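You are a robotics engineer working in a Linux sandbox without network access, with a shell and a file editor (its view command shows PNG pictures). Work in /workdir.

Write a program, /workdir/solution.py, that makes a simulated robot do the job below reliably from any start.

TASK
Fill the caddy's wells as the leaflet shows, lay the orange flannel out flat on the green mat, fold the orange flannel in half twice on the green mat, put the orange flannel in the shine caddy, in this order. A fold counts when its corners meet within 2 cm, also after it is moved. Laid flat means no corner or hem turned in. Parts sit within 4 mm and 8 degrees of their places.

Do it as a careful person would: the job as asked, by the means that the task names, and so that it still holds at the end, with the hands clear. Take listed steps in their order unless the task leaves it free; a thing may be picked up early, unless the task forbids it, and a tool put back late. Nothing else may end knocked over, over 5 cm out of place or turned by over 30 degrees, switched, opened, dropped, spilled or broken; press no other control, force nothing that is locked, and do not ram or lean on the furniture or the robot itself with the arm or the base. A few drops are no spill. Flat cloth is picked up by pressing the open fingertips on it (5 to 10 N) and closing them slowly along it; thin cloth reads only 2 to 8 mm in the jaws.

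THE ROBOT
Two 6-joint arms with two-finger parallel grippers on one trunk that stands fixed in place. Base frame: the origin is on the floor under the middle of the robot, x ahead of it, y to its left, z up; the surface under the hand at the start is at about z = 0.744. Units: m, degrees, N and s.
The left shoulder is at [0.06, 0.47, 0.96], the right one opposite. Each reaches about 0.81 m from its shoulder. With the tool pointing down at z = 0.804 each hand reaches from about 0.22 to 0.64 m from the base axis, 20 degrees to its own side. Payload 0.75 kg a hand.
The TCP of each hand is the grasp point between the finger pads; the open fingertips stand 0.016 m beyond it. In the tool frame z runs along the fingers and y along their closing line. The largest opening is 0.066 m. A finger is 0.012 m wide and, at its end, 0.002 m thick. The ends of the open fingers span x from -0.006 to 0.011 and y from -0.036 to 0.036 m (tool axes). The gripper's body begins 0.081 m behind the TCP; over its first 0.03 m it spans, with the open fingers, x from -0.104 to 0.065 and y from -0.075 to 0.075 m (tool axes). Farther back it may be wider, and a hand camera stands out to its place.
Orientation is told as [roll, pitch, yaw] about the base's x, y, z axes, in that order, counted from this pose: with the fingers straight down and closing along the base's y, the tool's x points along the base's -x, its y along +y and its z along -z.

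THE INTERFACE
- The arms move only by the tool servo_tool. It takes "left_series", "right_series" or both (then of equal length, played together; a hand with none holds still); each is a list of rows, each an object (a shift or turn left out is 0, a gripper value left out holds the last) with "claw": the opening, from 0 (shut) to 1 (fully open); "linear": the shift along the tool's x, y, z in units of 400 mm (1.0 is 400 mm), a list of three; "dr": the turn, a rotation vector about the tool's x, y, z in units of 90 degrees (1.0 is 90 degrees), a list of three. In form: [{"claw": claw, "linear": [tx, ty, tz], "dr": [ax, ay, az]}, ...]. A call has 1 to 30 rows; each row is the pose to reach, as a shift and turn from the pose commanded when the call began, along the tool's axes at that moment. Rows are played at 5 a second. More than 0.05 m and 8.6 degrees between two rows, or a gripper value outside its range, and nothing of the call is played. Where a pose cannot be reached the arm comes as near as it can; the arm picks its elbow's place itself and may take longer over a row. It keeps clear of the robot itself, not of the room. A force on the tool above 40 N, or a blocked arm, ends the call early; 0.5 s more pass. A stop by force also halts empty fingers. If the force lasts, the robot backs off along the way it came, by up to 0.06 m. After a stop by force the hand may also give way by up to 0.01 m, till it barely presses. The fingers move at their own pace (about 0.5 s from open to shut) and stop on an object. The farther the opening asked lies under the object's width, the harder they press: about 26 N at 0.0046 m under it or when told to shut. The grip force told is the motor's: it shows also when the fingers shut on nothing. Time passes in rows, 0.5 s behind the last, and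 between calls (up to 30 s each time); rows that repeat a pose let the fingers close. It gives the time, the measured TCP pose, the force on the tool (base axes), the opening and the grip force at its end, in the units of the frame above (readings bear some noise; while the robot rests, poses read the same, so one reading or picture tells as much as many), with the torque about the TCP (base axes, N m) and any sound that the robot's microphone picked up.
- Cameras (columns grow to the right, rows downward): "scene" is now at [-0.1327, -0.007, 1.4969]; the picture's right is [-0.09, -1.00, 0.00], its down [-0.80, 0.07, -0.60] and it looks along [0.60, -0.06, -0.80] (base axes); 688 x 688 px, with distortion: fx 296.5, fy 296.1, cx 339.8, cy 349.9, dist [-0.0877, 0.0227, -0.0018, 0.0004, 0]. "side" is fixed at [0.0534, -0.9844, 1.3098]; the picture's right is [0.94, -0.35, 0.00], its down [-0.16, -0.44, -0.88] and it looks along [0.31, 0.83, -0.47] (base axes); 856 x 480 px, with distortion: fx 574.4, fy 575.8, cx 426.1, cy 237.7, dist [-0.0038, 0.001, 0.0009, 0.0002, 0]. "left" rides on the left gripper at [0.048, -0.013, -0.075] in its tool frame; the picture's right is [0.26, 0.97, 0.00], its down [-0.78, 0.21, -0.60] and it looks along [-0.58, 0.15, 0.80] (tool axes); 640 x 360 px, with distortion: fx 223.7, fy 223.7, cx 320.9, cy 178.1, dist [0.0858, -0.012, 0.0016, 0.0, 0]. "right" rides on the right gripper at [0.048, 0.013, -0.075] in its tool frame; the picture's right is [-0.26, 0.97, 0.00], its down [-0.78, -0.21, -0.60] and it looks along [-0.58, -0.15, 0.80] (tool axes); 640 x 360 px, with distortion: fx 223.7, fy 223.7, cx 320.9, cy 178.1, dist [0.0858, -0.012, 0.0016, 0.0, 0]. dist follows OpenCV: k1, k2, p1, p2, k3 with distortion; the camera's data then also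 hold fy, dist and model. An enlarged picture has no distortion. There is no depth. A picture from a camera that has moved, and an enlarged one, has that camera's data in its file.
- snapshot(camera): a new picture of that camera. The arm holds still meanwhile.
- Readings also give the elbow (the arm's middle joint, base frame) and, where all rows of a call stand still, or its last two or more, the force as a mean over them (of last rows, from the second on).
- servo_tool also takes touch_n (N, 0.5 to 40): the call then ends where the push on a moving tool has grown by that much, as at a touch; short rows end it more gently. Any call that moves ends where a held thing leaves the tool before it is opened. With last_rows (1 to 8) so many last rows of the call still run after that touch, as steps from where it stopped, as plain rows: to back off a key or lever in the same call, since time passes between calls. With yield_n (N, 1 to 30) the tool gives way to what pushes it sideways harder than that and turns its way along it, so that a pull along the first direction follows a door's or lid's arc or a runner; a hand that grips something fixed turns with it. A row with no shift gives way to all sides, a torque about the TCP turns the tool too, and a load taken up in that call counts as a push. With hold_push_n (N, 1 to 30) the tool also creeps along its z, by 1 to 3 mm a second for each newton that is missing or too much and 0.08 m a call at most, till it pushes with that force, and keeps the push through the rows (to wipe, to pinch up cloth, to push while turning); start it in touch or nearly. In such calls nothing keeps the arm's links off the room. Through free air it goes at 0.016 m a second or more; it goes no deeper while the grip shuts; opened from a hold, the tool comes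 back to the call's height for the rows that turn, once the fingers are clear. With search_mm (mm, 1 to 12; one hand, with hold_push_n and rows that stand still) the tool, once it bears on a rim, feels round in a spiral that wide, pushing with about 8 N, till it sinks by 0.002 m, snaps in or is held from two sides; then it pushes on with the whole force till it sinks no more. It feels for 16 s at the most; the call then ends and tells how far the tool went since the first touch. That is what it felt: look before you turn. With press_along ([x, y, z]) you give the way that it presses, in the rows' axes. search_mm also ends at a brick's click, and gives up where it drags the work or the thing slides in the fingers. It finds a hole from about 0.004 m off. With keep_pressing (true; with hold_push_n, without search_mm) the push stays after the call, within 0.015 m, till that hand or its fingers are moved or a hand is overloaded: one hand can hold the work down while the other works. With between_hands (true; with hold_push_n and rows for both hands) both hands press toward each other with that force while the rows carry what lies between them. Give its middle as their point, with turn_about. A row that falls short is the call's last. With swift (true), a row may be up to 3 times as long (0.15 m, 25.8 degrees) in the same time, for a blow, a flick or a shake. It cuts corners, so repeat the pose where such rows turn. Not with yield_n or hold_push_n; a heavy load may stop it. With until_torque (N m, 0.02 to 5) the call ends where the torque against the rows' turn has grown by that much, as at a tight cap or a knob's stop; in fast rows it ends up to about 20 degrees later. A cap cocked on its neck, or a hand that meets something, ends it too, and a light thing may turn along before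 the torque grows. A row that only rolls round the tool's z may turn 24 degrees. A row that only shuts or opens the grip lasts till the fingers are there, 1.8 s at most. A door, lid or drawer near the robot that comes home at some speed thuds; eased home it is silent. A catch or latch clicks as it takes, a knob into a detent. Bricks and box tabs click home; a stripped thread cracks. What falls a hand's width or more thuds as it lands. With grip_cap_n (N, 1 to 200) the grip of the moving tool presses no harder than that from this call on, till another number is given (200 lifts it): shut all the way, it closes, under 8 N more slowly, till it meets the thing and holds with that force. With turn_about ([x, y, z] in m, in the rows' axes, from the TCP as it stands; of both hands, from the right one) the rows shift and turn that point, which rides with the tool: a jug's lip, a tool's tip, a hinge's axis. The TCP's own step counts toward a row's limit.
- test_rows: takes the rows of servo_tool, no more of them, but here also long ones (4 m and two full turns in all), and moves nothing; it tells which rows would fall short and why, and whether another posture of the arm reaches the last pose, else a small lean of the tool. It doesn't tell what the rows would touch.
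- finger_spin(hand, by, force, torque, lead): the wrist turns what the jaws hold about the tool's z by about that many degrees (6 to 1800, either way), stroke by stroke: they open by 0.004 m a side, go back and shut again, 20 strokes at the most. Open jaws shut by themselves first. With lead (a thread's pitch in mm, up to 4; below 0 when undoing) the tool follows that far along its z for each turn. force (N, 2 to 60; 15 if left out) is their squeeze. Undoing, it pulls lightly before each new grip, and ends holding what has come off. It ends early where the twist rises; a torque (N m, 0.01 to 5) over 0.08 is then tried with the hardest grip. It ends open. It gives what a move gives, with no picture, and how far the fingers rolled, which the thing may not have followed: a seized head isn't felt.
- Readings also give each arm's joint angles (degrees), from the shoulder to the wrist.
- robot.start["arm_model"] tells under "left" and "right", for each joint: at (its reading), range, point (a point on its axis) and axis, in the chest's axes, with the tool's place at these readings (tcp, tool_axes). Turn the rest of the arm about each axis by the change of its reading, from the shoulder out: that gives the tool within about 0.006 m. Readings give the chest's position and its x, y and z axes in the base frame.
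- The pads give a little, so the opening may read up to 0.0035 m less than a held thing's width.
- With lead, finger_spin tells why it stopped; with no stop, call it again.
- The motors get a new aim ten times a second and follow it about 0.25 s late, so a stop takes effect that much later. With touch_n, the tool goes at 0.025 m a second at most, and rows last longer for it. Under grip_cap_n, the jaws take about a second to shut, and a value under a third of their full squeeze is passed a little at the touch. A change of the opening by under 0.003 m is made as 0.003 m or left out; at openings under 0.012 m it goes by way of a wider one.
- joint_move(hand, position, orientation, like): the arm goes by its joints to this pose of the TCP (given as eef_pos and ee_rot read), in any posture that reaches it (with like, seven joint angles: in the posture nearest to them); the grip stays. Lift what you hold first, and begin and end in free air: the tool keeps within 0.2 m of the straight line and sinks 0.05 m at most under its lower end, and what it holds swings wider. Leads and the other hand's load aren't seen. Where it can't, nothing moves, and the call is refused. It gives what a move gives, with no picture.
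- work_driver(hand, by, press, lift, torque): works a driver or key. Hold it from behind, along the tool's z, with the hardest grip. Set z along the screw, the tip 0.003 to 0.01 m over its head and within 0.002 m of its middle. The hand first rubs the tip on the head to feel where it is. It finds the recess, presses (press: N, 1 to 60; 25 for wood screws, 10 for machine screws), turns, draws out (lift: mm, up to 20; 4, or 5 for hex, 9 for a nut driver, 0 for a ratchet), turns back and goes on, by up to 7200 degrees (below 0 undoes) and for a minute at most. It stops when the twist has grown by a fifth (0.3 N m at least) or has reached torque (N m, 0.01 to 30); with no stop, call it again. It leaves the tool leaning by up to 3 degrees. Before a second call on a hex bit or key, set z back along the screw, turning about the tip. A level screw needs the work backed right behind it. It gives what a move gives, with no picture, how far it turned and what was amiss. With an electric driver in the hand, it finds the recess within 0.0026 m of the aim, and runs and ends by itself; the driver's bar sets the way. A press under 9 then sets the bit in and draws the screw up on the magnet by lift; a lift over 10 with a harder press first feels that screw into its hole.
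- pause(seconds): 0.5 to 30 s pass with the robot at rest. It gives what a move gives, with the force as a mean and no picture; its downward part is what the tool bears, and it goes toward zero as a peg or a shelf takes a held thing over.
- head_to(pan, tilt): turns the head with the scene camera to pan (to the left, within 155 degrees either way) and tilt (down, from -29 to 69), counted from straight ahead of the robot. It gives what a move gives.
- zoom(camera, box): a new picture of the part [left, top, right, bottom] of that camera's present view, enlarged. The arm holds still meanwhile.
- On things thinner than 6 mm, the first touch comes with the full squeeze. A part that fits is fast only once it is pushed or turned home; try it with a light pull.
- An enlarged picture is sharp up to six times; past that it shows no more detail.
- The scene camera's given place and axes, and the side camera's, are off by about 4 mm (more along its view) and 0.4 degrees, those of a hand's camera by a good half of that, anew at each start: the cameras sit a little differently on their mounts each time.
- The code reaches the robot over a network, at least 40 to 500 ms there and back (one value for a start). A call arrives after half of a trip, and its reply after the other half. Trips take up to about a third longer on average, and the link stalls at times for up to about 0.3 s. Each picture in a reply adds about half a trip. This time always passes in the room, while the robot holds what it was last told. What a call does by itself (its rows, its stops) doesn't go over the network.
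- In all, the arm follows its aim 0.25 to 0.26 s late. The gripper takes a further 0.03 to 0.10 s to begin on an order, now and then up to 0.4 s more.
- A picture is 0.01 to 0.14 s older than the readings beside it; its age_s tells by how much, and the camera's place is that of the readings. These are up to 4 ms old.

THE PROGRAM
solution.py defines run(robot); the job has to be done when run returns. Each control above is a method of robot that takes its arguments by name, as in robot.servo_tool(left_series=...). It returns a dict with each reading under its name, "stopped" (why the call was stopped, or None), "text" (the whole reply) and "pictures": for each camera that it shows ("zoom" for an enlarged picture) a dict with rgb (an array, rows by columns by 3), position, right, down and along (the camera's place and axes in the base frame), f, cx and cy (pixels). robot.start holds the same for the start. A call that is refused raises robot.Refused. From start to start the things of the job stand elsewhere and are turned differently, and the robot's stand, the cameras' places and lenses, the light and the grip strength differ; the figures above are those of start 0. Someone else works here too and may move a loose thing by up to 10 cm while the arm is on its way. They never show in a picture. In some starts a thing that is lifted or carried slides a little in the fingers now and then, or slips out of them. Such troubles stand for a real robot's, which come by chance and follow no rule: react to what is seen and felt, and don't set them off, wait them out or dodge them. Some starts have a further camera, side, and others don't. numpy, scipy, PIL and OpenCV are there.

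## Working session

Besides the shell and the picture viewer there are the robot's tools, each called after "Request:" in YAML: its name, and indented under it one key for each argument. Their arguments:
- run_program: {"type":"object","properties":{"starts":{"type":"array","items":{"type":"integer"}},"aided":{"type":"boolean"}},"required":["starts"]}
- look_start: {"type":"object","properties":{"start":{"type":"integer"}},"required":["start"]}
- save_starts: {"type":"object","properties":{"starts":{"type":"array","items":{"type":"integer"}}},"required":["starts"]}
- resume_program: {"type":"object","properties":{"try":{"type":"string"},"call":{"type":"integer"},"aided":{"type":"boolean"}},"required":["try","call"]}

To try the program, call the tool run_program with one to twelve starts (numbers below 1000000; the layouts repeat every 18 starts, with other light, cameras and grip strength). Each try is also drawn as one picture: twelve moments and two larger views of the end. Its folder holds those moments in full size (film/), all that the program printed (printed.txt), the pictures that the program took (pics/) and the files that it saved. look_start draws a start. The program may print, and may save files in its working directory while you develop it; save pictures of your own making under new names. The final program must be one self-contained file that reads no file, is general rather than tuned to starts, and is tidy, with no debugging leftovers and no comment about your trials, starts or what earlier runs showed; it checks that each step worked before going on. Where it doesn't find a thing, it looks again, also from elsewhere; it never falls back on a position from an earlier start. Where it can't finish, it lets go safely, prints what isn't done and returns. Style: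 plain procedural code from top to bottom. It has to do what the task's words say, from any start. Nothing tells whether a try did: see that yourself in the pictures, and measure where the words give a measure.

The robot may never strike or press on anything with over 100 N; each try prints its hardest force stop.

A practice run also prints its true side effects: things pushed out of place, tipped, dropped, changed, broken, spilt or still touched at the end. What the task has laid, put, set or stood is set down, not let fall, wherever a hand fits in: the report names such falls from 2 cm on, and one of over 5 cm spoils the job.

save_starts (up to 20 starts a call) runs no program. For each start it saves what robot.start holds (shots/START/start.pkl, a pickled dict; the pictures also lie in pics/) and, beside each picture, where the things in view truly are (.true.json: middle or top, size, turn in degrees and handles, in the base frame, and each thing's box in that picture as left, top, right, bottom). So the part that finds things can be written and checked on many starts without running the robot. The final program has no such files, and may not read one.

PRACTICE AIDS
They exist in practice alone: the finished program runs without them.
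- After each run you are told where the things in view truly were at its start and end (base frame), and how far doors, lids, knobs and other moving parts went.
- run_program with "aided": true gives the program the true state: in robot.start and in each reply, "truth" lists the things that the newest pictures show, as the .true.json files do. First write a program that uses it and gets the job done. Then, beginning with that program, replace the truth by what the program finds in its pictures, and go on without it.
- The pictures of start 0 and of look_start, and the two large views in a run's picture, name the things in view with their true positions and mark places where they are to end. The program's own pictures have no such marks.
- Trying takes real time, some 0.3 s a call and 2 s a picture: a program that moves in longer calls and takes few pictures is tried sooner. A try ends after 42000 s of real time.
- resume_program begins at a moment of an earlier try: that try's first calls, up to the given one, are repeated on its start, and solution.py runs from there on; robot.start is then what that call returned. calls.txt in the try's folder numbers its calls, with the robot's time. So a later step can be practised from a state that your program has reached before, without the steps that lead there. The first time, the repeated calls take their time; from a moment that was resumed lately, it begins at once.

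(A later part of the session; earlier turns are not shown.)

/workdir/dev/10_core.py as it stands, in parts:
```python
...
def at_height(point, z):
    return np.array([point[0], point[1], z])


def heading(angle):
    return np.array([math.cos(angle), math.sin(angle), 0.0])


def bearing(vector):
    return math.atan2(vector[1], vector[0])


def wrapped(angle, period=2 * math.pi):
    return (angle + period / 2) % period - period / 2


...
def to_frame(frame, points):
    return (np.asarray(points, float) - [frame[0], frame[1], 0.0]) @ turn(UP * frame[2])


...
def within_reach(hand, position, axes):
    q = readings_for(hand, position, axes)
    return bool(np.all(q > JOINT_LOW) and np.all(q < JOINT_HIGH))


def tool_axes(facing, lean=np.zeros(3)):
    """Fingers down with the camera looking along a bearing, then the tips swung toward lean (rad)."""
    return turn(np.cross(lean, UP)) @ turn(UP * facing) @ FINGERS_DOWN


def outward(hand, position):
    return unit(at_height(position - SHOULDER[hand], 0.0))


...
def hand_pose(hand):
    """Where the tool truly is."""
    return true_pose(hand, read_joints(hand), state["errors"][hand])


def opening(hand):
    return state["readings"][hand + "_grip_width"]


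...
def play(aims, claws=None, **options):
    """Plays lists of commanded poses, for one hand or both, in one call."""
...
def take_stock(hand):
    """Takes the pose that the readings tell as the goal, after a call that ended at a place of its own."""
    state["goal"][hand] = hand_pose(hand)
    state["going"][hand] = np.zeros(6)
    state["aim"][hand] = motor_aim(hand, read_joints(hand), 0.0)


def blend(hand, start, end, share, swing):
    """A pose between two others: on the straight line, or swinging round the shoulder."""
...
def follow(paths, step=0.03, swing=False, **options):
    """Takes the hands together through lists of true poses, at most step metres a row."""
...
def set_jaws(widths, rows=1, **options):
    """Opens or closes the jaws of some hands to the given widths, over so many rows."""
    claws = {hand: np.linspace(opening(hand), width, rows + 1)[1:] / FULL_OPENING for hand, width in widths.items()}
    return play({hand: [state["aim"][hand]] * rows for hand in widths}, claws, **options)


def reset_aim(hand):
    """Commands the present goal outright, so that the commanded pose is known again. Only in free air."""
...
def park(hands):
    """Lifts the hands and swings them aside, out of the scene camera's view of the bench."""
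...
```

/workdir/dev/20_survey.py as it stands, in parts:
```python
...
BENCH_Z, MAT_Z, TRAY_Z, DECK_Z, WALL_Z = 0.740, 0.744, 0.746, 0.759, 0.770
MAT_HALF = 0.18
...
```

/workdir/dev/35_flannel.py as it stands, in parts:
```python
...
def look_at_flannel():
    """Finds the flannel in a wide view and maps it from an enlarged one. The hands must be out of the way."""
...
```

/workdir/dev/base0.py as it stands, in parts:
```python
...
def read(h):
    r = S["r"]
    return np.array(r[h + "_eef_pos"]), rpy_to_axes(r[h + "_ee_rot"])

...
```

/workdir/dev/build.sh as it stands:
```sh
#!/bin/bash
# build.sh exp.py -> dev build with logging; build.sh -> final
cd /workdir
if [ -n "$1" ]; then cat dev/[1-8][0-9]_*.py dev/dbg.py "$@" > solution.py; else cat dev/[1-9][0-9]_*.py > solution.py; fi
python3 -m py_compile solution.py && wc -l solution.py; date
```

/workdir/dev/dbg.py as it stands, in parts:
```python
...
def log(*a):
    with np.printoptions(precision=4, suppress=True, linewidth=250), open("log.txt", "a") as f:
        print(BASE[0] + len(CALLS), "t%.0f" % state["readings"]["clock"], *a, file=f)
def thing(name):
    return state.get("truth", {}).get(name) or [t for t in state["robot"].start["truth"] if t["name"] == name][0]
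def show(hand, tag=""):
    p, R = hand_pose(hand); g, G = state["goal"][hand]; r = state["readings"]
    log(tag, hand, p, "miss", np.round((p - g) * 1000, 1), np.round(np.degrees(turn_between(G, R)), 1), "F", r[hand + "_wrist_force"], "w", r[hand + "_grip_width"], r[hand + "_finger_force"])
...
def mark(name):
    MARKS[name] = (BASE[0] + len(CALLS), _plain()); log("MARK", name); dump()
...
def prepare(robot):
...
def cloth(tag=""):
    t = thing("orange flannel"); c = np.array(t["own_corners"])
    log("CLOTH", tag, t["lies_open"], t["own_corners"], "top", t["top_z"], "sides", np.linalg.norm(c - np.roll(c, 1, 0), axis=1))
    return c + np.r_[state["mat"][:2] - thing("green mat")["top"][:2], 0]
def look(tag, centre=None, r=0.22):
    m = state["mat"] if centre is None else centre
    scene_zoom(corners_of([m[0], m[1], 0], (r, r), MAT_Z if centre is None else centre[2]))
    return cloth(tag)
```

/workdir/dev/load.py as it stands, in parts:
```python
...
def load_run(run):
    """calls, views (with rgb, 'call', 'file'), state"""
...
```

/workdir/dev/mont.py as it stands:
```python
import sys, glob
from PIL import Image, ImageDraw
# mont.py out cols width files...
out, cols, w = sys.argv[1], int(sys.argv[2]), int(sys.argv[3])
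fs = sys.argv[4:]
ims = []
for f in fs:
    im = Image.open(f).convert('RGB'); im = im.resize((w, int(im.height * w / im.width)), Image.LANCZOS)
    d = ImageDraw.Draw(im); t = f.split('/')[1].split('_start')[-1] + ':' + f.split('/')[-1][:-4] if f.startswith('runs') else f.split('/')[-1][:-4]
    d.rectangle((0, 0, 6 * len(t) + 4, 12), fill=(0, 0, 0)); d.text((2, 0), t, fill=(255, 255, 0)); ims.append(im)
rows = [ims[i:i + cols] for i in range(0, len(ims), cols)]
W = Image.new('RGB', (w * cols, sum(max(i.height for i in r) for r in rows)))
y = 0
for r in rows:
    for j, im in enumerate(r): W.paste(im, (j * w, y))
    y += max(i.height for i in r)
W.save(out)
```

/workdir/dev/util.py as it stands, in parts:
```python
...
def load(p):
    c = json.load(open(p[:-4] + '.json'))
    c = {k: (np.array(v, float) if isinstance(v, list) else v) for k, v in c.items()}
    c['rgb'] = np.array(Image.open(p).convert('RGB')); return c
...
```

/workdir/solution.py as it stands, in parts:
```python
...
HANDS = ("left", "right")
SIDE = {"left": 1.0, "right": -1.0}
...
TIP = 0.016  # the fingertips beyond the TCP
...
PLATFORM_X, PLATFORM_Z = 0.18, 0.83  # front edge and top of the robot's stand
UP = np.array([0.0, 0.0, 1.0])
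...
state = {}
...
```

View /workdir/pics/m.png

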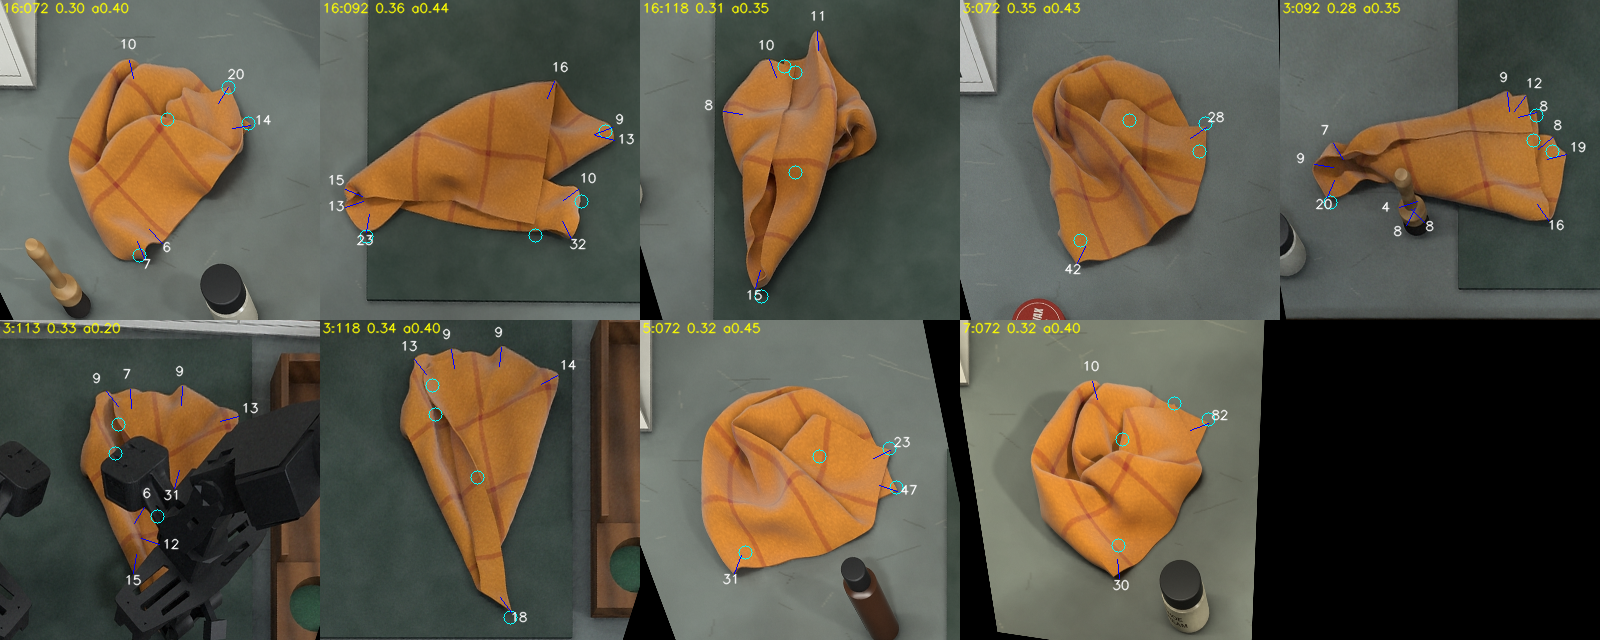

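```bash
cd /workdir && cat > dev/40_cloth.py <<'E'


# ---------------------------------------------------------------- handling cloth

FINGERTIP = np.array([0.003, 0.0, TIP])  # midway between the ends of the fingers, in tool axes
PINCH_WIDTH = 0.045
# Points that enclose the gripper's body and its camera, in tool axes.
HAND_HULL = np.array([[x, y, z] for x in (-0.104, 0.065) for y in (-0.075, 0.075) for z in (-0.081, -0.111)]
                     + [[0.07, y, -0.06] for y in (-0.035, 0.035)])


def tips_at(point, axes):
    return point - axes @ FINGERTIP, axes


def tips_of(hand):
    position, axes = hand_pose(hand)
    return position + axes @ FINGERTIP


def shifted(pose, shift):
    return pose[0] + shift, pose[1]


def facing_of(axes):
    return bearing(np.cross(axes[:, 1], UP))


def surface_at(point):
    return at_height(point, MAT_Z if np.all(np.abs(to_frame(state["mat"], point)[:2]) < MAT_HALF + 0.01) else BENCH_Z)


def is_free(hand, position, axes):
    """Whether a pose is within reach, with a little to spare, and clear of the robot's stand and the leaflet."""
    hull = position + HAND_HULL @ axes.T
    beyond = to_frame(state["mat"], hull)[:, 0] - MAT_HALF - 0.5 * (hull[:, 2] - BENCH_Z)
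    return bool(within_reach(hand, position + 0.012 * outward(hand, position) - 0.01 * UP, axes)
                and not np.any((hull[:, 0] < PLATFORM_X + 0.005) & (hull[:, 2] < PLATFORM_Z + 0.005))
                and not np.any((beyond > 0) & (hull[:, 2] < 1.03) & (hull[:, 1] < state["mat"][1] + 0.13)))


def leaning(hand, point, facing, toward=None, least=0, most=84):
    """The free pose with the fingertips at a point that leans least, toward a direction or away from the shoulder."""
    toward = outward(hand, point) if toward is None else toward
    for lean in range(least, most + 1, 3):
        pose = tips_at(point, tool_axes(facing, math.radians(lean) * toward))
        if is_free(hand, *pose):
            return pose
    return None


def pinch_pose(hand, point, closing, least=0):
    """The best pose for a pinch whose jaws should close along a bearing, and how awkward it is."""
    best = (None, math.inf)
    ahead = bearing(outward(hand, point))
    for offset in range(-90, 91, 15):
        facing = ahead + wrapped(closing + math.pi / 2 - ahead, math.pi) + math.radians(offset)
        pose = leaning(hand, point, facing, heading(facing), least, 45) if abs(facing - ahead) < 1.7 else None
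        if pose is not None:
            cost = (math.acos(min(-pose[1][2, 2], 1.0)) / 0.6) ** 2 + abs(offset) / 120 + abs(facing - ahead) / 10
            best = min(best, (pose, cost), key=lambda option: option[1])
    return best


def approach(poses, height=0.09):
    """Brings hands from where they are to a height over their poses, keeping well above the bench."""
    paths = {}
    for hand, pose in poses.items():
        above = shifted(pose, height * UP)
        on_way = blend(hand, state["goal"][hand], above, 0.6, True)
        paths[hand] = [(at_height(on_way[0], max(on_way[0][2], 0.93)), on_way[1]), above]
    follow(paths, step=0.045, swing=True)


def pinch(poses, width=PINCH_WIDTH, push=6.0):
    """Presses the open fingertips on the cloth and closes them along it. Gives the hands that then hold it."""
    set_jaws({hand: width for hand in poses})
    approach(poses)
    follow({hand: [shifted(pose, 0.012 * UP)] for hand, pose in poses.items()}, step=0.025)
    follow(dict((hand, [pose]) for hand, pose in poses.items()), step=0.006)
    play({hand: [state["aim"][hand]] * 3 for hand in poses}, hold_push_n=push)
    for hand in poses: show(hand, "push")
    set_jaws({hand: 0.0 for hand in poses}, 7, hold_push_n=push)
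    set_jaws({hand: 0.0 for hand in poses})
    follow({hand: [shifted(pose, 0.03 * UP)] for hand, pose in poses.items()}, step=0.015)
    for hand in poses:
        reset_aim(hand); show(hand, "up")
    return [hand for hand in poses if opening(hand) > 0.0007]


def let_go(hands, width=PINCH_WIDTH):
    set_jaws({hand: width for hand in hands}, 4)
    follow({hand: [shifted(state["goal"][hand], 0.09 * UP)] for hand in hands}, step=0.03)
E
cat > dev/e6.py <<'E'

def grip_point(tip):
    return surface_at(tip["point"] + 0.028 * tip["inward"])

def best_pair(flannel):
    options = {hand: [(tip, *pinch_pose(hand, grip_point(tip), bearing(tip["inward"]) + math.pi / 2)) for tip in flannel["tips"]] for hand in HANDS}
    best, found = -9, None
    for a, pose_a, cost_a in options["left"]:
        for b, pose_b, cost_b in options["right"]:
            gap = grip_point(a) - grip_point(b); span = np.linalg.norm(a["point"] - b["point"])
            if pose_a is None or pose_b is None or np.linalg.norm(gap) < 0.15 or gap[1] < 0.02: continue
            score = a["corner"] + b["corner"] + 3 * min(span, FLANNEL) - 0.1 * (cost_a + cost_b) - 15 * max(span - FLANNEL - 0.015, 0) * min(a["corner"], b["corner"])
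            if score > best: best, found = score, ({"left": pose_a, "right": pose_b}, a, b)
    return found

def work_place():
    m = state["mat"]
    return max(m[0] - 0.135, PLATFORM_X + 0.08), np.clip(0.0, m[1] - 0.035, m[1] + 0.035)

def spread(poses):
    held = pinch(poses)
    if len(held) < 2:
        log("ONLY", held)
        follow({hand: [shifted(pose, 0.003 * UP)] for hand, pose in poses.items()}); let_go(HANDS); return
    gap = tips_of("left") - tips_of("right"); half = np.linalg.norm(gap) / 2
    near, y = work_place()
    facing = {}
    for hand in HANDS:
        ahead = bearing(outward(hand, np.array([near + 0.1, y + SIDE[hand] * 0.1, 0])))
        facing[hand] = ahead + np.clip(wrapped(facing_of(poses[hand][1]) + math.pi / 2 - bearing(gap) - ahead), -1.3, 1.3)
    def both(x, z):
        return {hand: leaning(hand, np.array([x, y + SIDE[hand] * half, z]), facing[hand]) for hand in HANDS}
    def go(*places, **k):
        legs = [both(*p) for p in places]; follow({hand: [leg[hand] for leg in legs] for hand in HANDS}, **k)
    follow({hand: [shifted(state["goal"][hand], 0.08 * UP)] for hand in HANDS})
    go((near + 0.1, 1.06))
    look("lifted", np.array([near + 0.1, y, 0.93]), 0.2)
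    for k in range(3):
        before = np.linalg.norm(tips_of("left") - tips_of("right"))
        hand = HANDS[k % 2]
        r = play({hand: [state["aim"][hand]] * 6}, hold_push_n=3, press_along=(state["aim"][hand][1].T @ [0, SIDE[hand], 0]).tolist())
        take_stock(hand); reset_aim(hand)
        half = np.linalg.norm(tips_of("left") - tips_of("right")) / 2
        log("STRETCH", before, 2 * half, r["clock"], r["left_wrist_force"], r["right_wrist_force"], opening("left"), opening("right"))
        if 2 * half < before + 0.015 or half > 0.16: break
    half -= 0.004
    go((near + 0.29, 1.04))
    look("stretched", np.array([near + 0.25, y, 0.92]), 0.2)
    go((near + 0.28, 1.0), (near + 0.20, 0.93))
    look("half", np.array([near + 0.2, y, 0.82]), 0.22)
    go((near + 0.12, 0.86), (near + 0.03, 0.775), (near, MAT_Z + 0.001))
    for hand in HANDS: show(hand, "laid")
    let_go(HANDS)

def fetch(flannel, mode):
    h = "left"; near, y = work_place()
    tip = max(flannel["tips"], key=lambda tip: tip["corner"] - 0.1 * pinch_pose(h, grip_point(tip), bearing(tip["inward"]) + math.pi / 2)[1])
    point = surface_at(flannel["middle"] - [0.015, 0, 0]) if mode == 0 else grip_point(tip)
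    pose = pinch_pose(h, point, bearing(tip["inward"]) + math.pi / 2)[0]
    if not pinch({h: pose}, 0.06 if mode == 0 else PINCH_WIDTH): log("MISSED"); let_go([h]); return
    def go(*places):
        follow({h: [leaning(h, np.array(p), bearing(outward(h, np.array(p)))) for p in places]}, swing=True, step=0.04)
    x = near + 0.1
    if mode == 0:
        go((*point[:2], 1.0), (x, y, 1.0), (x, y, 0.94), (x, y, 0.77))
    else:
        go((*point[:2], 1.05), (x, y - 0.15, 1.12), (x, y - 0.1, 1.06), (x, y + 0.05, 0.9), (x, y + 0.17, 0.78), (x, y + 0.2, 0.75))
    let_go([h])

@guarded
def run(robot):
    prepare(robot)
    mode = int(abs(state["lens"]["f"]) * 10) % 2
    log("MODE", mode)
    for k in range(5):
        flannel = look_at_flannel(); cloth("LOOK %d area %.2f" % (k, flannel["area"] / FLANNEL ** 2)); mark("look%d" % k)
        if k == 4 or thing("orange flannel")["lies_open"] > 0.97: break
        pair = best_pair(flannel) if k else None
        if pair is None: fetch(flannel, mode if k == 0 else 0)
        else:
            log("PAIR", pair[1]["point"], pair[1]["corner"], pair[2]["point"], pair[2]["corner"]); spread(pair[0])
        park(HANDS)
E
dev/build.sh dev/_cache.py dev/e6.py
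```

```text
1126 solution.py
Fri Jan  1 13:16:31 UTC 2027
```

Request:
run_program:
  starts: [3,5,7,16,1,9,12,14]
  aided: true

```text
start 3: the program ran to its end; ended at 102 s after 54 calls; force stops 0; side effects: none; picture: runs/008_start3/film.png
truly, at the start (base frame, m): wax tin middle [0.38, 0.354, 0.753], turned -11.0 degrees; dauber middle [0.336, 0.139, 0.779], turned -23.0 degrees; cream jar middle [0.301, 0.279, 0.764], turned 109.0 degrees; edge dye bottle middle [0.296, 0.374, 0.777], turned -120.0 degrees; orange flannel middle [0.579, 0.285, 0.755], its own corners [[0.613, 0.268, 0.741], [0.58, 0.194, 0.741], [0.61, 0.187, 0.741], [0.486, 0.32, 0.741]], 35% lying open; green mat top [0.445, -0.085, 0.744], turned -90.0 degrees; caddy top [0.475, -0.41, 0.746], turned -90.0 degrees; steel shank middle [0.38, 0.523, 0.76], turned 0.0 degrees; heel dowel middle [0.473, 0.525, 0.769], turned 0.0 degrees; heel dowel middle [0.518, 0.525, 0.769], turned 0.0 degrees; rubber top piece middle [0.344, 0.585, 0.762], turned 0.0 degrees; cork filler middle [0.447, 0.586, 0.76], turned 0.0 degrees; toe plate middle [0.541, 0.585, 0.761], turned 0.0 degrees
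truly, at the end (base frame, m): wax tin middle [0.38, 0.354, 0.753], turned -11.0 degrees; dauber middle [0.336, 0.139, 0.779], turned -23.0 degrees; cream jar middle [0.301, 0.279, 0.764], turned 109.0 degrees; edge dye bottle middle [0.296, 0.374, 0.777], turned -120.0 degrees; orange flannel middle [0.417, -0.043, 0.766], its own corners [[0.433, -0.019, 0.757], [0.443, -0.105, 0.746], [0.41, -0.131, 0.745], [0.367, -0.008, 0.746]], 21% lying open; green mat top [0.445, -0.085, 0.744], turned -90.0 degrees; caddy top [0.475, -0.41, 0.746], turned -90.0 degrees; rubber top piece middle [0.344, 0.585, 0.762], turned 0.0 degrees; dark heel lift middle [0.344, 0.673, 0.761], turned 0.0 degrees; steel shank middle [0.38, 0.523, 0.76], turned 0.0 degrees; cork filler middle [0.447, 0.586, 0.76], turned 0.0 degrees; dark heel lift middle [0.444, 0.673, 0.761], turned 0.0 degrees; parts board middle [0.445, 0.665, 0.756], turned -90.0 degrees; heel dowel middle [0.473, 0.525, 0.769], turned 0.0 degrees; leather sole middle [0.445, 0.773, 0.768], turned 0.0 degrees; heel dowel middle [0.518, 0.525, 0.769], turned 0.0 degrees
ceback (most recent call last):
  File "solution.py", line 1015, in run
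    f(robot)
    ~^^^^^^^
  File "solution.py", line 1120, in run
    flannel = look_at_flannel(); cloth("LOOK %d area %.2f" % (k, flannel["area"] / FLANNEL ** 2)); mark("look%d" % k)
  File "solution.py", line 873, in look_at_flannel
    raise Trouble("the flannel was not found")
<run_path>.Trouble: the flannel was not found

start 5: the program ran to its end; ended at 180 s after 98 calls; force stops 0; side effects: none; picture: runs/008_start5/film.png
truly, at the start (base frame, m): wax tin middle [0.352, 0.513, 0.753], turned 90.0 degrees; dauber middle [0.337, 0.302, 0.779], turned -141.0 degrees; cream jar middle [0.345, 0.402, 0.764], turned -33.0 degrees; edge dye bottle middle [0.435, 0.313, 0.777], turned 137.0 degrees; orange flannel middle [0.593, 0.403, 0.756], its own corners [[0.616, 0.38, 0.741], [0.583, 0.298, 0.741], [0.624, 0.305, 0.742], [0.514, 0.458, 0.741]], 32% lying open; green mat top [0.445, 0.065, 0.744], turned -90.0 degrees; caddy top [0.475, -0.26, 0.746], turned -90.0 degrees; shine caddy middle [0.435, -0.26, 0.756], turned -90.0 degrees; steel shank middle [0.38, 0.673, 0.76], turned 0.0 degrees; heel dowel middle [0.473, 0.675, 0.769], turned 0.0 degrees; heel dowel middle [0.518, 0.675, 0.769], turned 0.0 degrees
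truly, at the end (base frame, m): wax tin middle [0.352, 0.513, 0.753], turned 90.0 degrees; dauber middle [0.337, 0.302, 0.779], turned -141.0 degrees; cream jar middle [0.345, 0.402, 0.764], turned -33.0 degrees; edge dye bottle middle [0.435, 0.313, 0.777], turned 137.0 degrees; orange flannel middle [0.396, 0.029, 0.747], its own corners [[0.528, -0.097, 0.75], [0.509, 0.175, 0.746], [0.337, 0.149, 0.748], [0.347, -0.053, 0.746]], 78% lying open; green mat top [0.445, 0.065, 0.744], turned -90.0 degrees; caddy top [0.475, -0.26, 0.746], turned -90.0 degrees; steel shank middle [0.38, 0.673, 0.76], turned 0.0 degrees; rubber top piece middle [0.344, 0.735, 0.762], turned 0.0 degrees; heel dowel middle [0.473, 0.675, 0.769], turned 0.0 degrees; cork filler middle [0.447, 0.736, 0.76], turned 0.0 degrees; dark heel lift middle [0.344, 0.823, 0.761], turned 0.0 degrees; toe half middle [0.478, -0.698, 0.761], turned 0.0 degrees; heel dowel middle [0.518, 0.675, 0.769], turned 0.0 degrees; toe half middle [0.477, -0.782, 0.761], turned 0.0 degrees; dark heel lift middle [0.444, 0.823, 0.761], turned 0.0 degrees

start 7: the program ran to its end; ended at 99 s after 54 calls; force stops 0; side effects: none; picture: runs/008_start7/film.png
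truly, at the start (base frame, m): wax tin middle [0.327, 0.327, 0.753], turned 171.0 degrees; dauber middle [0.307, 0.157, 0.779], turned -72.0 degrees; cream jar middle [0.402, 0.125, 0.764], turned -127.0 degrees; edge dye bottle middle [0.305, 0.067, 0.777], turned -38.0 degrees; orange flannel middle [0.548, 0.2, 0.755], its own corners [[0.584, 0.195, 0.741], [0.605, 0.104, 0.741], [0.622, 0.14, 0.743], [0.471, 0.199, 0.741]], 32% lying open; green mat top [0.445, -0.135, 0.744], turned -90.0 degrees; caddy top [0.475, -0.46, 0.746], turned -90.0 degrees; shine caddy middle [0.435, -0.46, 0.756], turned -90.0 degrees; leaflet middle [0.724, -0.276, 0.873], turned -93.0 degrees
truly, at the end (base frame, m): wax tin middle [0.327, 0.327, 0.753], turned 171.0 degrees; dauber middle [0.307, 0.157, 0.779], turned -72.0 degrees; cream jar middle [0.402, 0.125, 0.764], turned -127.0 degrees; edge dye bottle middle [0.305, 0.067, 0.777], turned -38.0 degrees; orange flannel middle [0.414, -0.101, 0.768], its own corners [[0.404, -0.039, 0.745], [0.46, -0.124, 0.745], [0.467, -0.106, 0.745], [0.422, -0.099, 0.748]], 19% lying open; green mat top [0.445, -0.135, 0.744], turned -90.0 degrees; caddy top [0.475, -0.46, 0.746], turned -90.0 degrees; dark heel lift middle [0.344, 0.623, 0.761], turned 0.0 degrees; rubber top piece middle [0.344, 0.535, 0.762], turned 0.0 degrees; dark heel lift middle [0.444, 0.623, 0.761], turned 0.0 degrees; steel shank middle [0.38, 0.473, 0.76], turned 0.0 degrees; cork filler middle [0.447, 0.536, 0.76], turned 0.0 degrees; leather sole middle [0.445, 0.723, 0.768], turned 0.0 degrees; parts board middle [0.445, 0.615, 0.756], turned -90.0 degrees; heel dowel middle [0.473, 0.475, 0.769], turned 0.0 degrees; shine caddy middle [0.435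, -0.46, 0.756], turned -90.0 degrees
ceback (most recent call last):
  File "solution.py", line 1015, in run
    f(robot)
    ~^^^^^^^
  File "solution.py", line 1120, in run
    flannel = look_at_flannel(); cloth("LOOK %d area %.2f" % (k, flannel["area"] / FLANNEL ** 2)); mark("look%d" % k)
  File "solution.py", line 873, in look_at_flannel
    raise Trouble("the flannel was not found")
<run_path>.Trouble: the flannel was not found

start 16: the program ran to its end; ended at 206 s after 96 calls; force stops 0; side effects: none; picture: runs/008_start16/film.png
truly, at the start (base frame, m): wax tin middle [0.326, 0.432, 0.753], turned -46.0 degrees; dauber middle [0.463, 0.463, 0.779], turned -102.0 degrees; cream jar middle [0.451, 0.294, 0.764], turned 157.0 degrees; edge dye bottle middle [0.341, 0.328, 0.777], turned 33.0 degrees; orange flannel middle [0.623, 0.375, 0.757], its own corners [[0.663, 0.368, 0.741], [0.658, 0.281, 0.741], [0.696, 0.303, 0.743], [0.518, 0.397, 0.741]], 30% lying open; green mat top [0.495, 0.015, 0.744], turned -90.0 degrees; caddy top [0.525, -0.31, 0.746], turned -90.0 degrees; steel shank middle [0.43, 0.623, 0.76], turned 0.0 degrees; shine caddy middle [0.485, -0.31, 0.756], turned -90.0 degrees
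truly, at the end (base frame, m): wax tin middle [0.326, 0.432, 0.753], turned -46.0 degrees; dauber middle [0.463, 0.463, 0.779], turned -102.0 degrees; cream jar middle [0.451, 0.294, 0.764], turned 157.0 degrees; edge dye bottle middle [0.341, 0.328, 0.777], turned 33.0 degrees; orange flannel middle [0.444, -0.009, 0.747], its own corners [[0.402, -0.132, 0.754], [0.361, 0.105, 0.747], [0.564, 0.13, 0.745], [0.557, -0.131, 0.745]], 81% lying open; green mat top [0.495, 0.015, 0.744], turned -90.0 degrees; caddy top [0.525, -0.31, 0.746], turned -90.0 degrees; rubber top piece middle [0.394, 0.685, 0.762], turned 0.0 degrees; steel shank middle [0.43, 0.623, 0.76], turned 0.0 degrees; dark heel lift middle [0.394, 0.773, 0.761], turned 0.0 degrees; cork filler middle [0.497, 0.686, 0.76], turned 0.0 degrees; heel dowel middle [0.523, 0.625, 0.769], turned 0.0 degrees; dark heel lift middle [0.494, 0.773, 0.761], turned 0.0 degrees; parts board middle [0.495, 0.765, 0.756], turned -90.0 degrees; toe half middle [0.528, -0.748, 0.761], turned 0.0 degrees; heel dowel middle [0.568, 0.625, 0.769], turned 0.0 degrees

start 1: the program ran to its end; ended at 78 s after 54 calls; force stops 0; side effects: flannel is still touched; picture: runs/008_start1/film.png
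truly, at the start (base frame, m): wax tin middle [0.344, 0.299, 0.753], turned -88.0 degrees; dauber middle [0.312, 0.089, 0.779], turned -42.0 degrees; cream jar middle [0.4, 0.086, 0.764], turned -93.0 degrees; edge dye bottle middle [0.374, 0.156, 0.777], turned -101.0 degrees; orange flannel middle [0.636, 0.19, 0.753], its own corners [[0.668, 0.173, 0.741], [0.637, 0.086, 0.741], [0.622, 0.079, 0.749], [0.544, 0.26, 0.741]], 37% lying open; green mat top [0.495, -0.135, 0.744], turned -90.0 degrees; caddy top [0.525, -0.46, 0.746], turned -90.0 degrees; shine caddy middle [0.485, -0.46, 0.756], turned -90.0 degrees; leaflet middle [0.767, -0.334, 0.873], turned -96.0 degrees
truly, at the end (base frame, m): wax tin middle [0.344, 0.299, 0.753], turned -88.0 degrees; dauber middle [0.312, 0.089, 0.779], turned -42.0 degrees; cream jar middle [0.4, 0.086, 0.764], turned -93.0 degrees; edge dye bottle middle [0.374, 0.156, 0.777], turned -101.0 degrees; orange flannel middle [0.632, 0.195, 0.757], its own corners [[0.668, 0.174, 0.741], [0.644, 0.085, 0.741], [0.592, 0.087, 0.741], [0.552, 0.26, 0.759]], 33% lying open; green mat top [0.495, -0.135, 0.744], turned -90.0 degrees; caddy top [0.525, -0.46, 0.746], turned -90.0 degrees; heel dowel middle [0.568, 0.475, 0.769], turned 0.0 degrees; heel dowel middle [0.523, 0.475, 0.769], turned 0.0 degrees; steel shank middle [0.43, 0.473, 0.76], turned 0.0 degrees; toe plate middle [0.591, 0.535, 0.761], turned 0.0 degrees; cork filler middle [0.497, 0.536, 0.76], turned 0.0 degrees; rubber top piece middle [0.394, 0.535, 0.762], turned 0.0 degrees; parts board middle [0.495, 0.615, 0.756], turned -90.0 degrees; pale heel lift middle [0.594, 0.623, 0.761], turned 0.0 degrees; dark heel lift middle [0.494, 0.623, 0.761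], turned 0.0 degrees
0.04)
    ~~~~~~^^^^^^^^^^^^^^^^^^^^^^^^^^^^^^^^^^^^^^^^^^^^^^^^^^^^^^^^^^^^^^^^^^^^^^^^^^^^^^^^^^^^^^^^^^^^^^^^^^^^^^^^^
  File "solution.py", line 228, in follow
    middle = blend(hand, start, end, 0.5, swing)
  File "solution.py", line 211, in blend
    position = start[0] + share * (end[0] - start[0])
                                   ~~~^^^
TypeError: 'NoneType' object is not subscriptable

start 9: the program ran to its end; ended at 197 s after 108 calls; force stops 0; side effects: none; picture: runs/008_start9/film.png
truly, at the start (base frame, m): wax tin middle [0.348, 0.399, 0.753], turned 103.0 degrees; dauber middle [0.3, 0.301, 0.779], turned 110.0 degrees; cream jar middle [0.374, 0.479, 0.764], turned -29.0 degrees; edge dye bottle middle [0.424, 0.316, 0.777], turned 65.0 degrees; orange flannel middle [0.589, 0.411, 0.756], its own corners [[0.614, 0.402, 0.741], [0.597, 0.319, 0.741], [0.643, 0.329, 0.742], [0.491, 0.436, 0.741]], 34% lying open; green mat top [0.445, 0.065, 0.744], turned -90.0 degrees; caddy top [0.475, -0.26, 0.746], turned -90.0 degrees; shine caddy middle [0.435, -0.26, 0.756], turned -90.0 degrees; steel shank middle [0.38, 0.673, 0.76], turned 0.0 degrees; heel dowel middle [0.473, 0.675, 0.769], turned 0.0 degrees; heel dowel middle [0.518, 0.675, 0.769], turned 0.0 degrees; rubber top piece middle [0.344, 0.735, 0.762], turned 0.0 degrees
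truly, at the end (base frame, m): wax tin middle [0.348, 0.399, 0.753], turned 103.0 degrees; dauber middle [0.3, 0.301, 0.779], turned 110.0 degrees; cream jar middle [0.374, 0.479, 0.764], turned -29.0 degrees; edge dye bottle middle [0.424, 0.316, 0.777], turned 65.0 degrees; orange flannel middle [0.421, 0.034, 0.768], its own corners [[0.413, 0.029, 0.751], [0.488, 0.008, 0.759], [0.479, -0.041, 0.745], [0.393, 0.083, 0.745]], 20% lying open; green mat top [0.445, 0.065, 0.744], turned -90.0 degrees; caddy top [0.475, -0.26, 0.746], turned -90.0 degrees; steel shank middle [0.38, 0.673, 0.76], turned 0.0 degrees; rubber top piece middle [0.344, 0.735, 0.762], turned 0.0 degrees; heel dowel middle [0.473, 0.675, 0.769], turned 0.0 degrees; cork filler middle [0.447, 0.736, 0.76], turned 0.0 degrees; dark heel lift middle [0.344, 0.823, 0.761], turned 0.0 degrees; toe half middle [0.478, -0.698, 0.761], turned 0.0 degrees; heel dowel middle [0.518, 0.675, 0.769], turned 0.0 degrees; toe half middle [0.477, -0.782, 0.761], turned 0.0 degrees; dark heel lift middle [0.444, 0.823, 0.761], turned 0.0 degrees
ceback (most recent call last):
  File "solution.py", line 1015, in run
    f(robot)
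    ~^^^^^^^
  File "solution.py", line 1120, in run
    flannel = look_at_flannel(); cloth("LOOK %d area %.2f" % (k, flannel["area"] / FLANNEL ** 2)); mark("look%d" % k)
  File "solution.py", line 873, in look_at_flannel
    raise Trouble("the flannel was not found")
<run_path>.Trouble: the flannel was not found

start 12: the program ran to its end; ended at 146 s after 79 calls; force stops 0; side effects: none; picture: runs/008_start12/film.png
truly, at the start (base frame, m): wax tin middle [0.24, 0.217, 0.753], turned 143.0 degrees; dauber middle [0.265, 0.424, 0.779], turned 169.0 degrees; cream jar middle [0.317, 0.267, 0.764], turned -90.0 degrees; edge dye bottle middle [0.333, 0.174, 0.777], turned -100.0 degrees; orange flannel middle [0.496, 0.279, 0.756], its own corners [[0.525, 0.268, 0.741], [0.498, 0.177, 0.741], [0.547, 0.194, 0.744], [0.43, 0.31, 0.741]], 29% lying open; green mat top [0.395, -0.085, 0.744], turned -90.0 degrees; caddy top [0.425, -0.41, 0.746], turned -90.0 degrees; steel shank middle [0.33, 0.523, 0.76], turned 0.0 degrees; heel dowel middle [0.423, 0.525, 0.769], turned 0.0 degrees; heel dowel middle [0.468, 0.525, 0.769], turned 0.0 degrees; cork filler middle [0.397, 0.586, 0.76], turned 0.0 degrees; rubber top piece middle [0.294, 0.585, 0.762], turned 0.0 degrees
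truly, at the end (base frame, m): wax tin middle [0.24, 0.217, 0.753], turned 143.0 degrees; dauber middle [0.265, 0.424, 0.779], turned 169.0 degrees; cream jar middle [0.317, 0.267, 0.764], turned -90.0 degrees; edge dye bottle middle [0.333, 0.174, 0.777], turned -100.0 degrees; orange flannel middle [0.365, -0.059, 0.765], its own corners [[0.368, -0.094, 0.747], [0.368, -0.12, 0.745], [0.346, -0.118, 0.745], [0.353, -0.022, 0.745]], 21% lying open; green mat top [0.395, -0.085, 0.744], turned -90.0 degrees; caddy top [0.425, -0.41, 0.746], turned -90.0 degrees; rubber top piece middle [0.294, 0.585, 0.762], turned 0.0 degrees; dark heel lift middle [0.294, 0.673, 0.761], turned 0.0 degrees; dark heel lift middle [0.394, 0.673, 0.761], turned 0.0 degrees; cork filler middle [0.397, 0.586, 0.76], turned 0.0 degrees; steel shank middle [0.33, 0.523, 0.76], turned 0.0 degrees; parts board middle [0.395, 0.665, 0.756], turned -90.0 degrees; heel dowel middle [0.423, 0.525, 0.769], turned 0.0 degrees; leather sole middle [0.395, 0.773, 0.768], turned 0.0 degrees; heel dowel middle [0.468, 0.525, 0.769], turned 0.0 degrees
ceback (most recent call last):
  File "solution.py", line 1015, in run
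    f(robot)
    ~^^^^^^^
  File "solution.py", line 1120, in run
    flannel = look_at_flannel(); cloth("LOOK %d area %.2f" % (k, flannel["area"] / FLANNEL ** 2)); mark("look%d" % k)
  File "solution.py", line 873, in look_at_flannel
    raise Trouble("the flannel was not found")
<run_path>.Trouble: the flannel was not found

start 14: the program ran to its end; ended at 229 s after 131 calls; force stops 0; side effects: flannel is still touched; picture: runs/008_start14/film.png
truly, at the start (base frame, m): wax tin middle [0.238, 0.553, 0.753], turned 164.0 degrees; dauber middle [0.225, 0.315, 0.779], turned -136.0 degrees; cream jar middle [0.325, 0.525, 0.764], turned -42.0 degrees; edge dye bottle middle [0.285, 0.388, 0.777], turned -92.0 degrees; orange flannel middle [0.476, 0.44, 0.755], its own corners [[0.515, 0.427, 0.741], [0.477, 0.344, 0.741], [0.482, 0.336, 0.743], [0.403, 0.479, 0.742]], 37% lying open; green mat top [0.345, 0.065, 0.744], turned -90.0 degrees; caddy top [0.375, -0.26, 0.746], turned -90.0 degrees; shine caddy middle [0.335, -0.26, 0.756], turned -90.0 degrees; leaflet middle [0.627, -0.01, 0.873], turned -94.0 degrees; heel dowel middle [0.372, 0.675, 0.769], turned 0.0 degrees; heel dowel middle [0.417, 0.675, 0.769], turned 0.0 degrees; steel shank middle [0.28, 0.673, 0.76], turned 0.0 degrees; cork filler middle [0.347, 0.736, 0.76], turned 0.0 degrees
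truly, at the end (base frame, m): wax tin middle [0.238, 0.553, 0.753], turned 164.0 degrees; dauber middle [0.225, 0.315, 0.779], turned -136.0 degrees; cream jar middle [0.325, 0.525, 0.764], turned -42.0 degrees; edge dye bottle middle [0.285, 0.388, 0.777], turned -92.0 degrees; orange flannel middle [0.451, 0.045, 0.838], its own corners [[0.496, 0.146, 0.946], [0.468, -0.091, 0.942], [0.527, -0.047, 0.76], [0.476, 0.118, 0.769]], 21% lying open; green mat top [0.345, 0.065, 0.744], turned -90.0 degrees; caddy top [0.375, -0.26, 0.746], turned -90.0 degrees; leaflet middle [0.627, -0.01, 0.873], turned -94.0 degrees; shine caddy middle [0.335, -0.26, 0.756], turned -90.0 degrees
in HANDS}, **k)
                                       ~~~~~~^^^^^^^^^^^^^^^^^^^^^^^^^^^^^^^^^^^^^^^^^^^^^^^^^^^^^^^^^^^^
  File "solution.py", line 228, in follow
    middle = blend(hand, start, end, 0.5, swing)
  File "solution.py", line 211, in blend
    position = start[0] + share * (end[0] - start[0])
                                   ~~~^^^
TypeError: 'NoneType' object is not subscriptable
```

```bash
cd /workdir; for s in 5 16 14 3; do echo S$s; grep -h "MODE\|LOOK\|STOP\|STRETCH\|ONLY\|PAIR\|MISSED" runs/008_start$s/log.txt | sed 's/\[\[.*sides//' | cut -c1-150; done; python3 dev/mont.py pics/m.png 7 228 $(python3 - <<'E'
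exec(open('dev/load.py').read())
for s in (5,16,14):
    c,v,st=load_run('runs/008_start%d'%s); z=[x['file'] for x in v if not x.get('hand') and 'dist' not in x]
    print(*z[-14:])
E
)
```

```text
S5
3 t8 MODE 1
5 t8 CLOTH LOOK 0 area 0.45 0.32  [0.1284 0.0884 0.0416 0.1884]
21 t38 CLOTH LOOK 1 area 0.47 0.43  [0.1128 0.1046 0.2157 0.1857]
21 t38 PAIR [0.3947 0.2301 0.745 ] 0.2925608517199744 [ 0.3525 -0.0363  0.745 ] 0.4563256776780122
36 t70 STRETCH 0.22266324893439432 0.23147707130242623 68.8 [11.2, -11.9, 5.7] [-11.7, -11.4, -8.0] 0.0034 0.0018
46 t85 CLOTH LOOK 2 area 0.69 0.62  [0.1293 0.266  0.2159 0.1798]
46 t85 PAIR [0.5198 0.0765 0.745 ] 0.8805778106721547 [ 0.2922 -0.1018  0.745 ] 0.2750747579287564
61 t107 STRETCH 0.23186160292785915 0.24712117300005676 106.2 [11.2, -11.0, 5.1] [-11.2, -11.5, -7.6] 0.0019 0.0018
63 t110 STRETCH 0.24712117300005676 0.2532739075343765 108.8 [-6.8, 4.5, -6.5] [11.7, 15.2, 7.0] 0.0019 0.0018
73 t126 CLOTH LOOK 3 area 0.80 0.71  [0.0971 0.2601 0.233  0.2477]
73 t126 PAIR [0.5467 0.103  0.745 ] 0.652803809576793 [ 0.4929 -0.127   0.745 ] 0.23018418016288617
88 t158 STRETCH 0.18088312489690583 0.18315756163618335 157.2 [11.5, -15.3, 6.9] [-10.1, -8.6, -7.8] 0.0027 0.0022
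98 t180 CLOTH LOOK 4 area 0.88 0.78  [0.1863 0.2727 0.174  0.2023]
S16
3 t8 MODE 1
5 t8 CLOTH LOOK 0 area 0.40 0.3  [0.1479 0.0871 0.044  0.2013]
21 t46 CLOTH LOOK 1 area 0.41 0.37  [0.09   0.1391 0.1064 0.1549]
21 t46 PAIR [0.4421 0.2168 0.745 ] 0.16173710016859524 [ 0.4095 -0.0758  0.745 ] 0.720220655220972
27 t60 STOPPED servo_tool stopped in row 5 (left hand): the held thing left the tool; the commanded pose is now the measured one
36 t75 STRETCH 0.23950212450517955 0.25173184675244914 74.0 [13.2, -12.7, 6.5] [-12.2, -8.6, -6.2] 0.002 0.0036
46 t91 CLOTH LOOK 2 area 0.64 0.58  [0.1908 0.2532 0.2691 0.2435]
46 t91 PAIR [0.5937 0.0023 0.745 ] 0.5857889152098195 [ 0.4085 -0.1758  0.745 ] 0.43076659336114537
61 t130 STRETCH 0.20283488584350617 0.20986742784642676 128.5 [11.9, -14.5, 6.3] [-6.1, -4.0, -3.9] 0.0023 0.0023
71 t152 CLOTH LOOK 3 area 0.91 0.81  [0.173  0.2543 0.1901 0.2685]
71 t152 PAIR [0.3593 0.1328 0.745 ] 0.25315849845077404 [ 0.3253 -0.127   0.745 ] 0.6076121833574633
77 t169 STOPPED servo_tool stopped in row 6 (right hand): the held thing left the tool; the commanded pose is now the measured one
86 t179 STRETCH 0.21006743431573174 0.2127924939860382 178.2 [13.5, -15.9, 6.1] [-11.3, -7.6, -7.6] 0.0017 0.002
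96 t205 CLOTH LOOK 4 area 0.93 0.81  [0.1553 0.2406 0.2045 0.2611]
S14
44 t69 MODE 1
46 t69 CLOTH LOOK 0 area 0.46 0.37  [0.1235 0.0913 0.0096 0.1634]
62 t111 CLOTH LOOK 1 area 0.37 0.29  [0.1324 0.1426 0.1611 0.1143]
62 t111 PAIR [0.3504 0.2638 0.745 ] 0.5109327470046904 [ 0.4181 -0.0319  0.745 ] 0.44925724578048387
77 t136 STRETCH 0.242287084186857 0.2529568859419413 134.7 [7.5, -10.0, 4.8] [-0.1, 1.7, -4.7] 0.0026 0.0022
87 t157 CLOTH LOOK 2 area 0.46 0.43  [0.2299 0.2469 0.2136 0.1746]
87 t157 PAIR [0.2351 0.1416 0.745 ] 0.30332502930085464 [ 0.2644 -0.1249  0.745 ] 0.522468750936218
102 t180 STRETCH 0.23816035598536003 0.25279097835571035 178.9 [8.5, -9.6, 4.4] [-8.7, -10.5, -6.2] 0.008 0.0022
112 t202 CLOTH LOOK 3 area 0.50 0.47  [0.2123 0.2628 0.2617 0.1614]
112 t202 PAIR [0.4599 0.0438 0.745 ] 0.13978456607556264 [ 0.2602 -0.1187  0.745 ] 0.17943731830438192
118 t214 STOPPED servo_tool stopped in row 6 (right hand): the held thing left the tool; the commanded pose is now the measured one
127 t225 STRETCH 0.20460703742331998 0.21773906711810753 224.0 [8.4, -11.8, 4.8] [-10.5, -11.6, -7.4] 0.0024 0.002
    log("PAIR", pair[1]["point"], pair[1]["corner"], pair[2]["point"], pair[2]["corner"]); spread(pair[0])
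S3
3 t7 MODE 0
5 t7 CLOTH LOOK 0 area 0.43 0.35  [0.1372 0.081  0.0308 0.1818]
20 t34 CLOTH LOOK 1 area 0.30 0.25  [0.0907 0.1017 0.0288 0.0962]
35 t65 CLOTH LOOK 2 area 0.28 0.24  [0.0592 0.0924 0.0167 0.095 ]
    flannel = look_at_flannel(); cloth("LOOK %d area %.2f" % (k, flannel["area"] / FLANNEL ** 2)); mark("look%d" % k)
```

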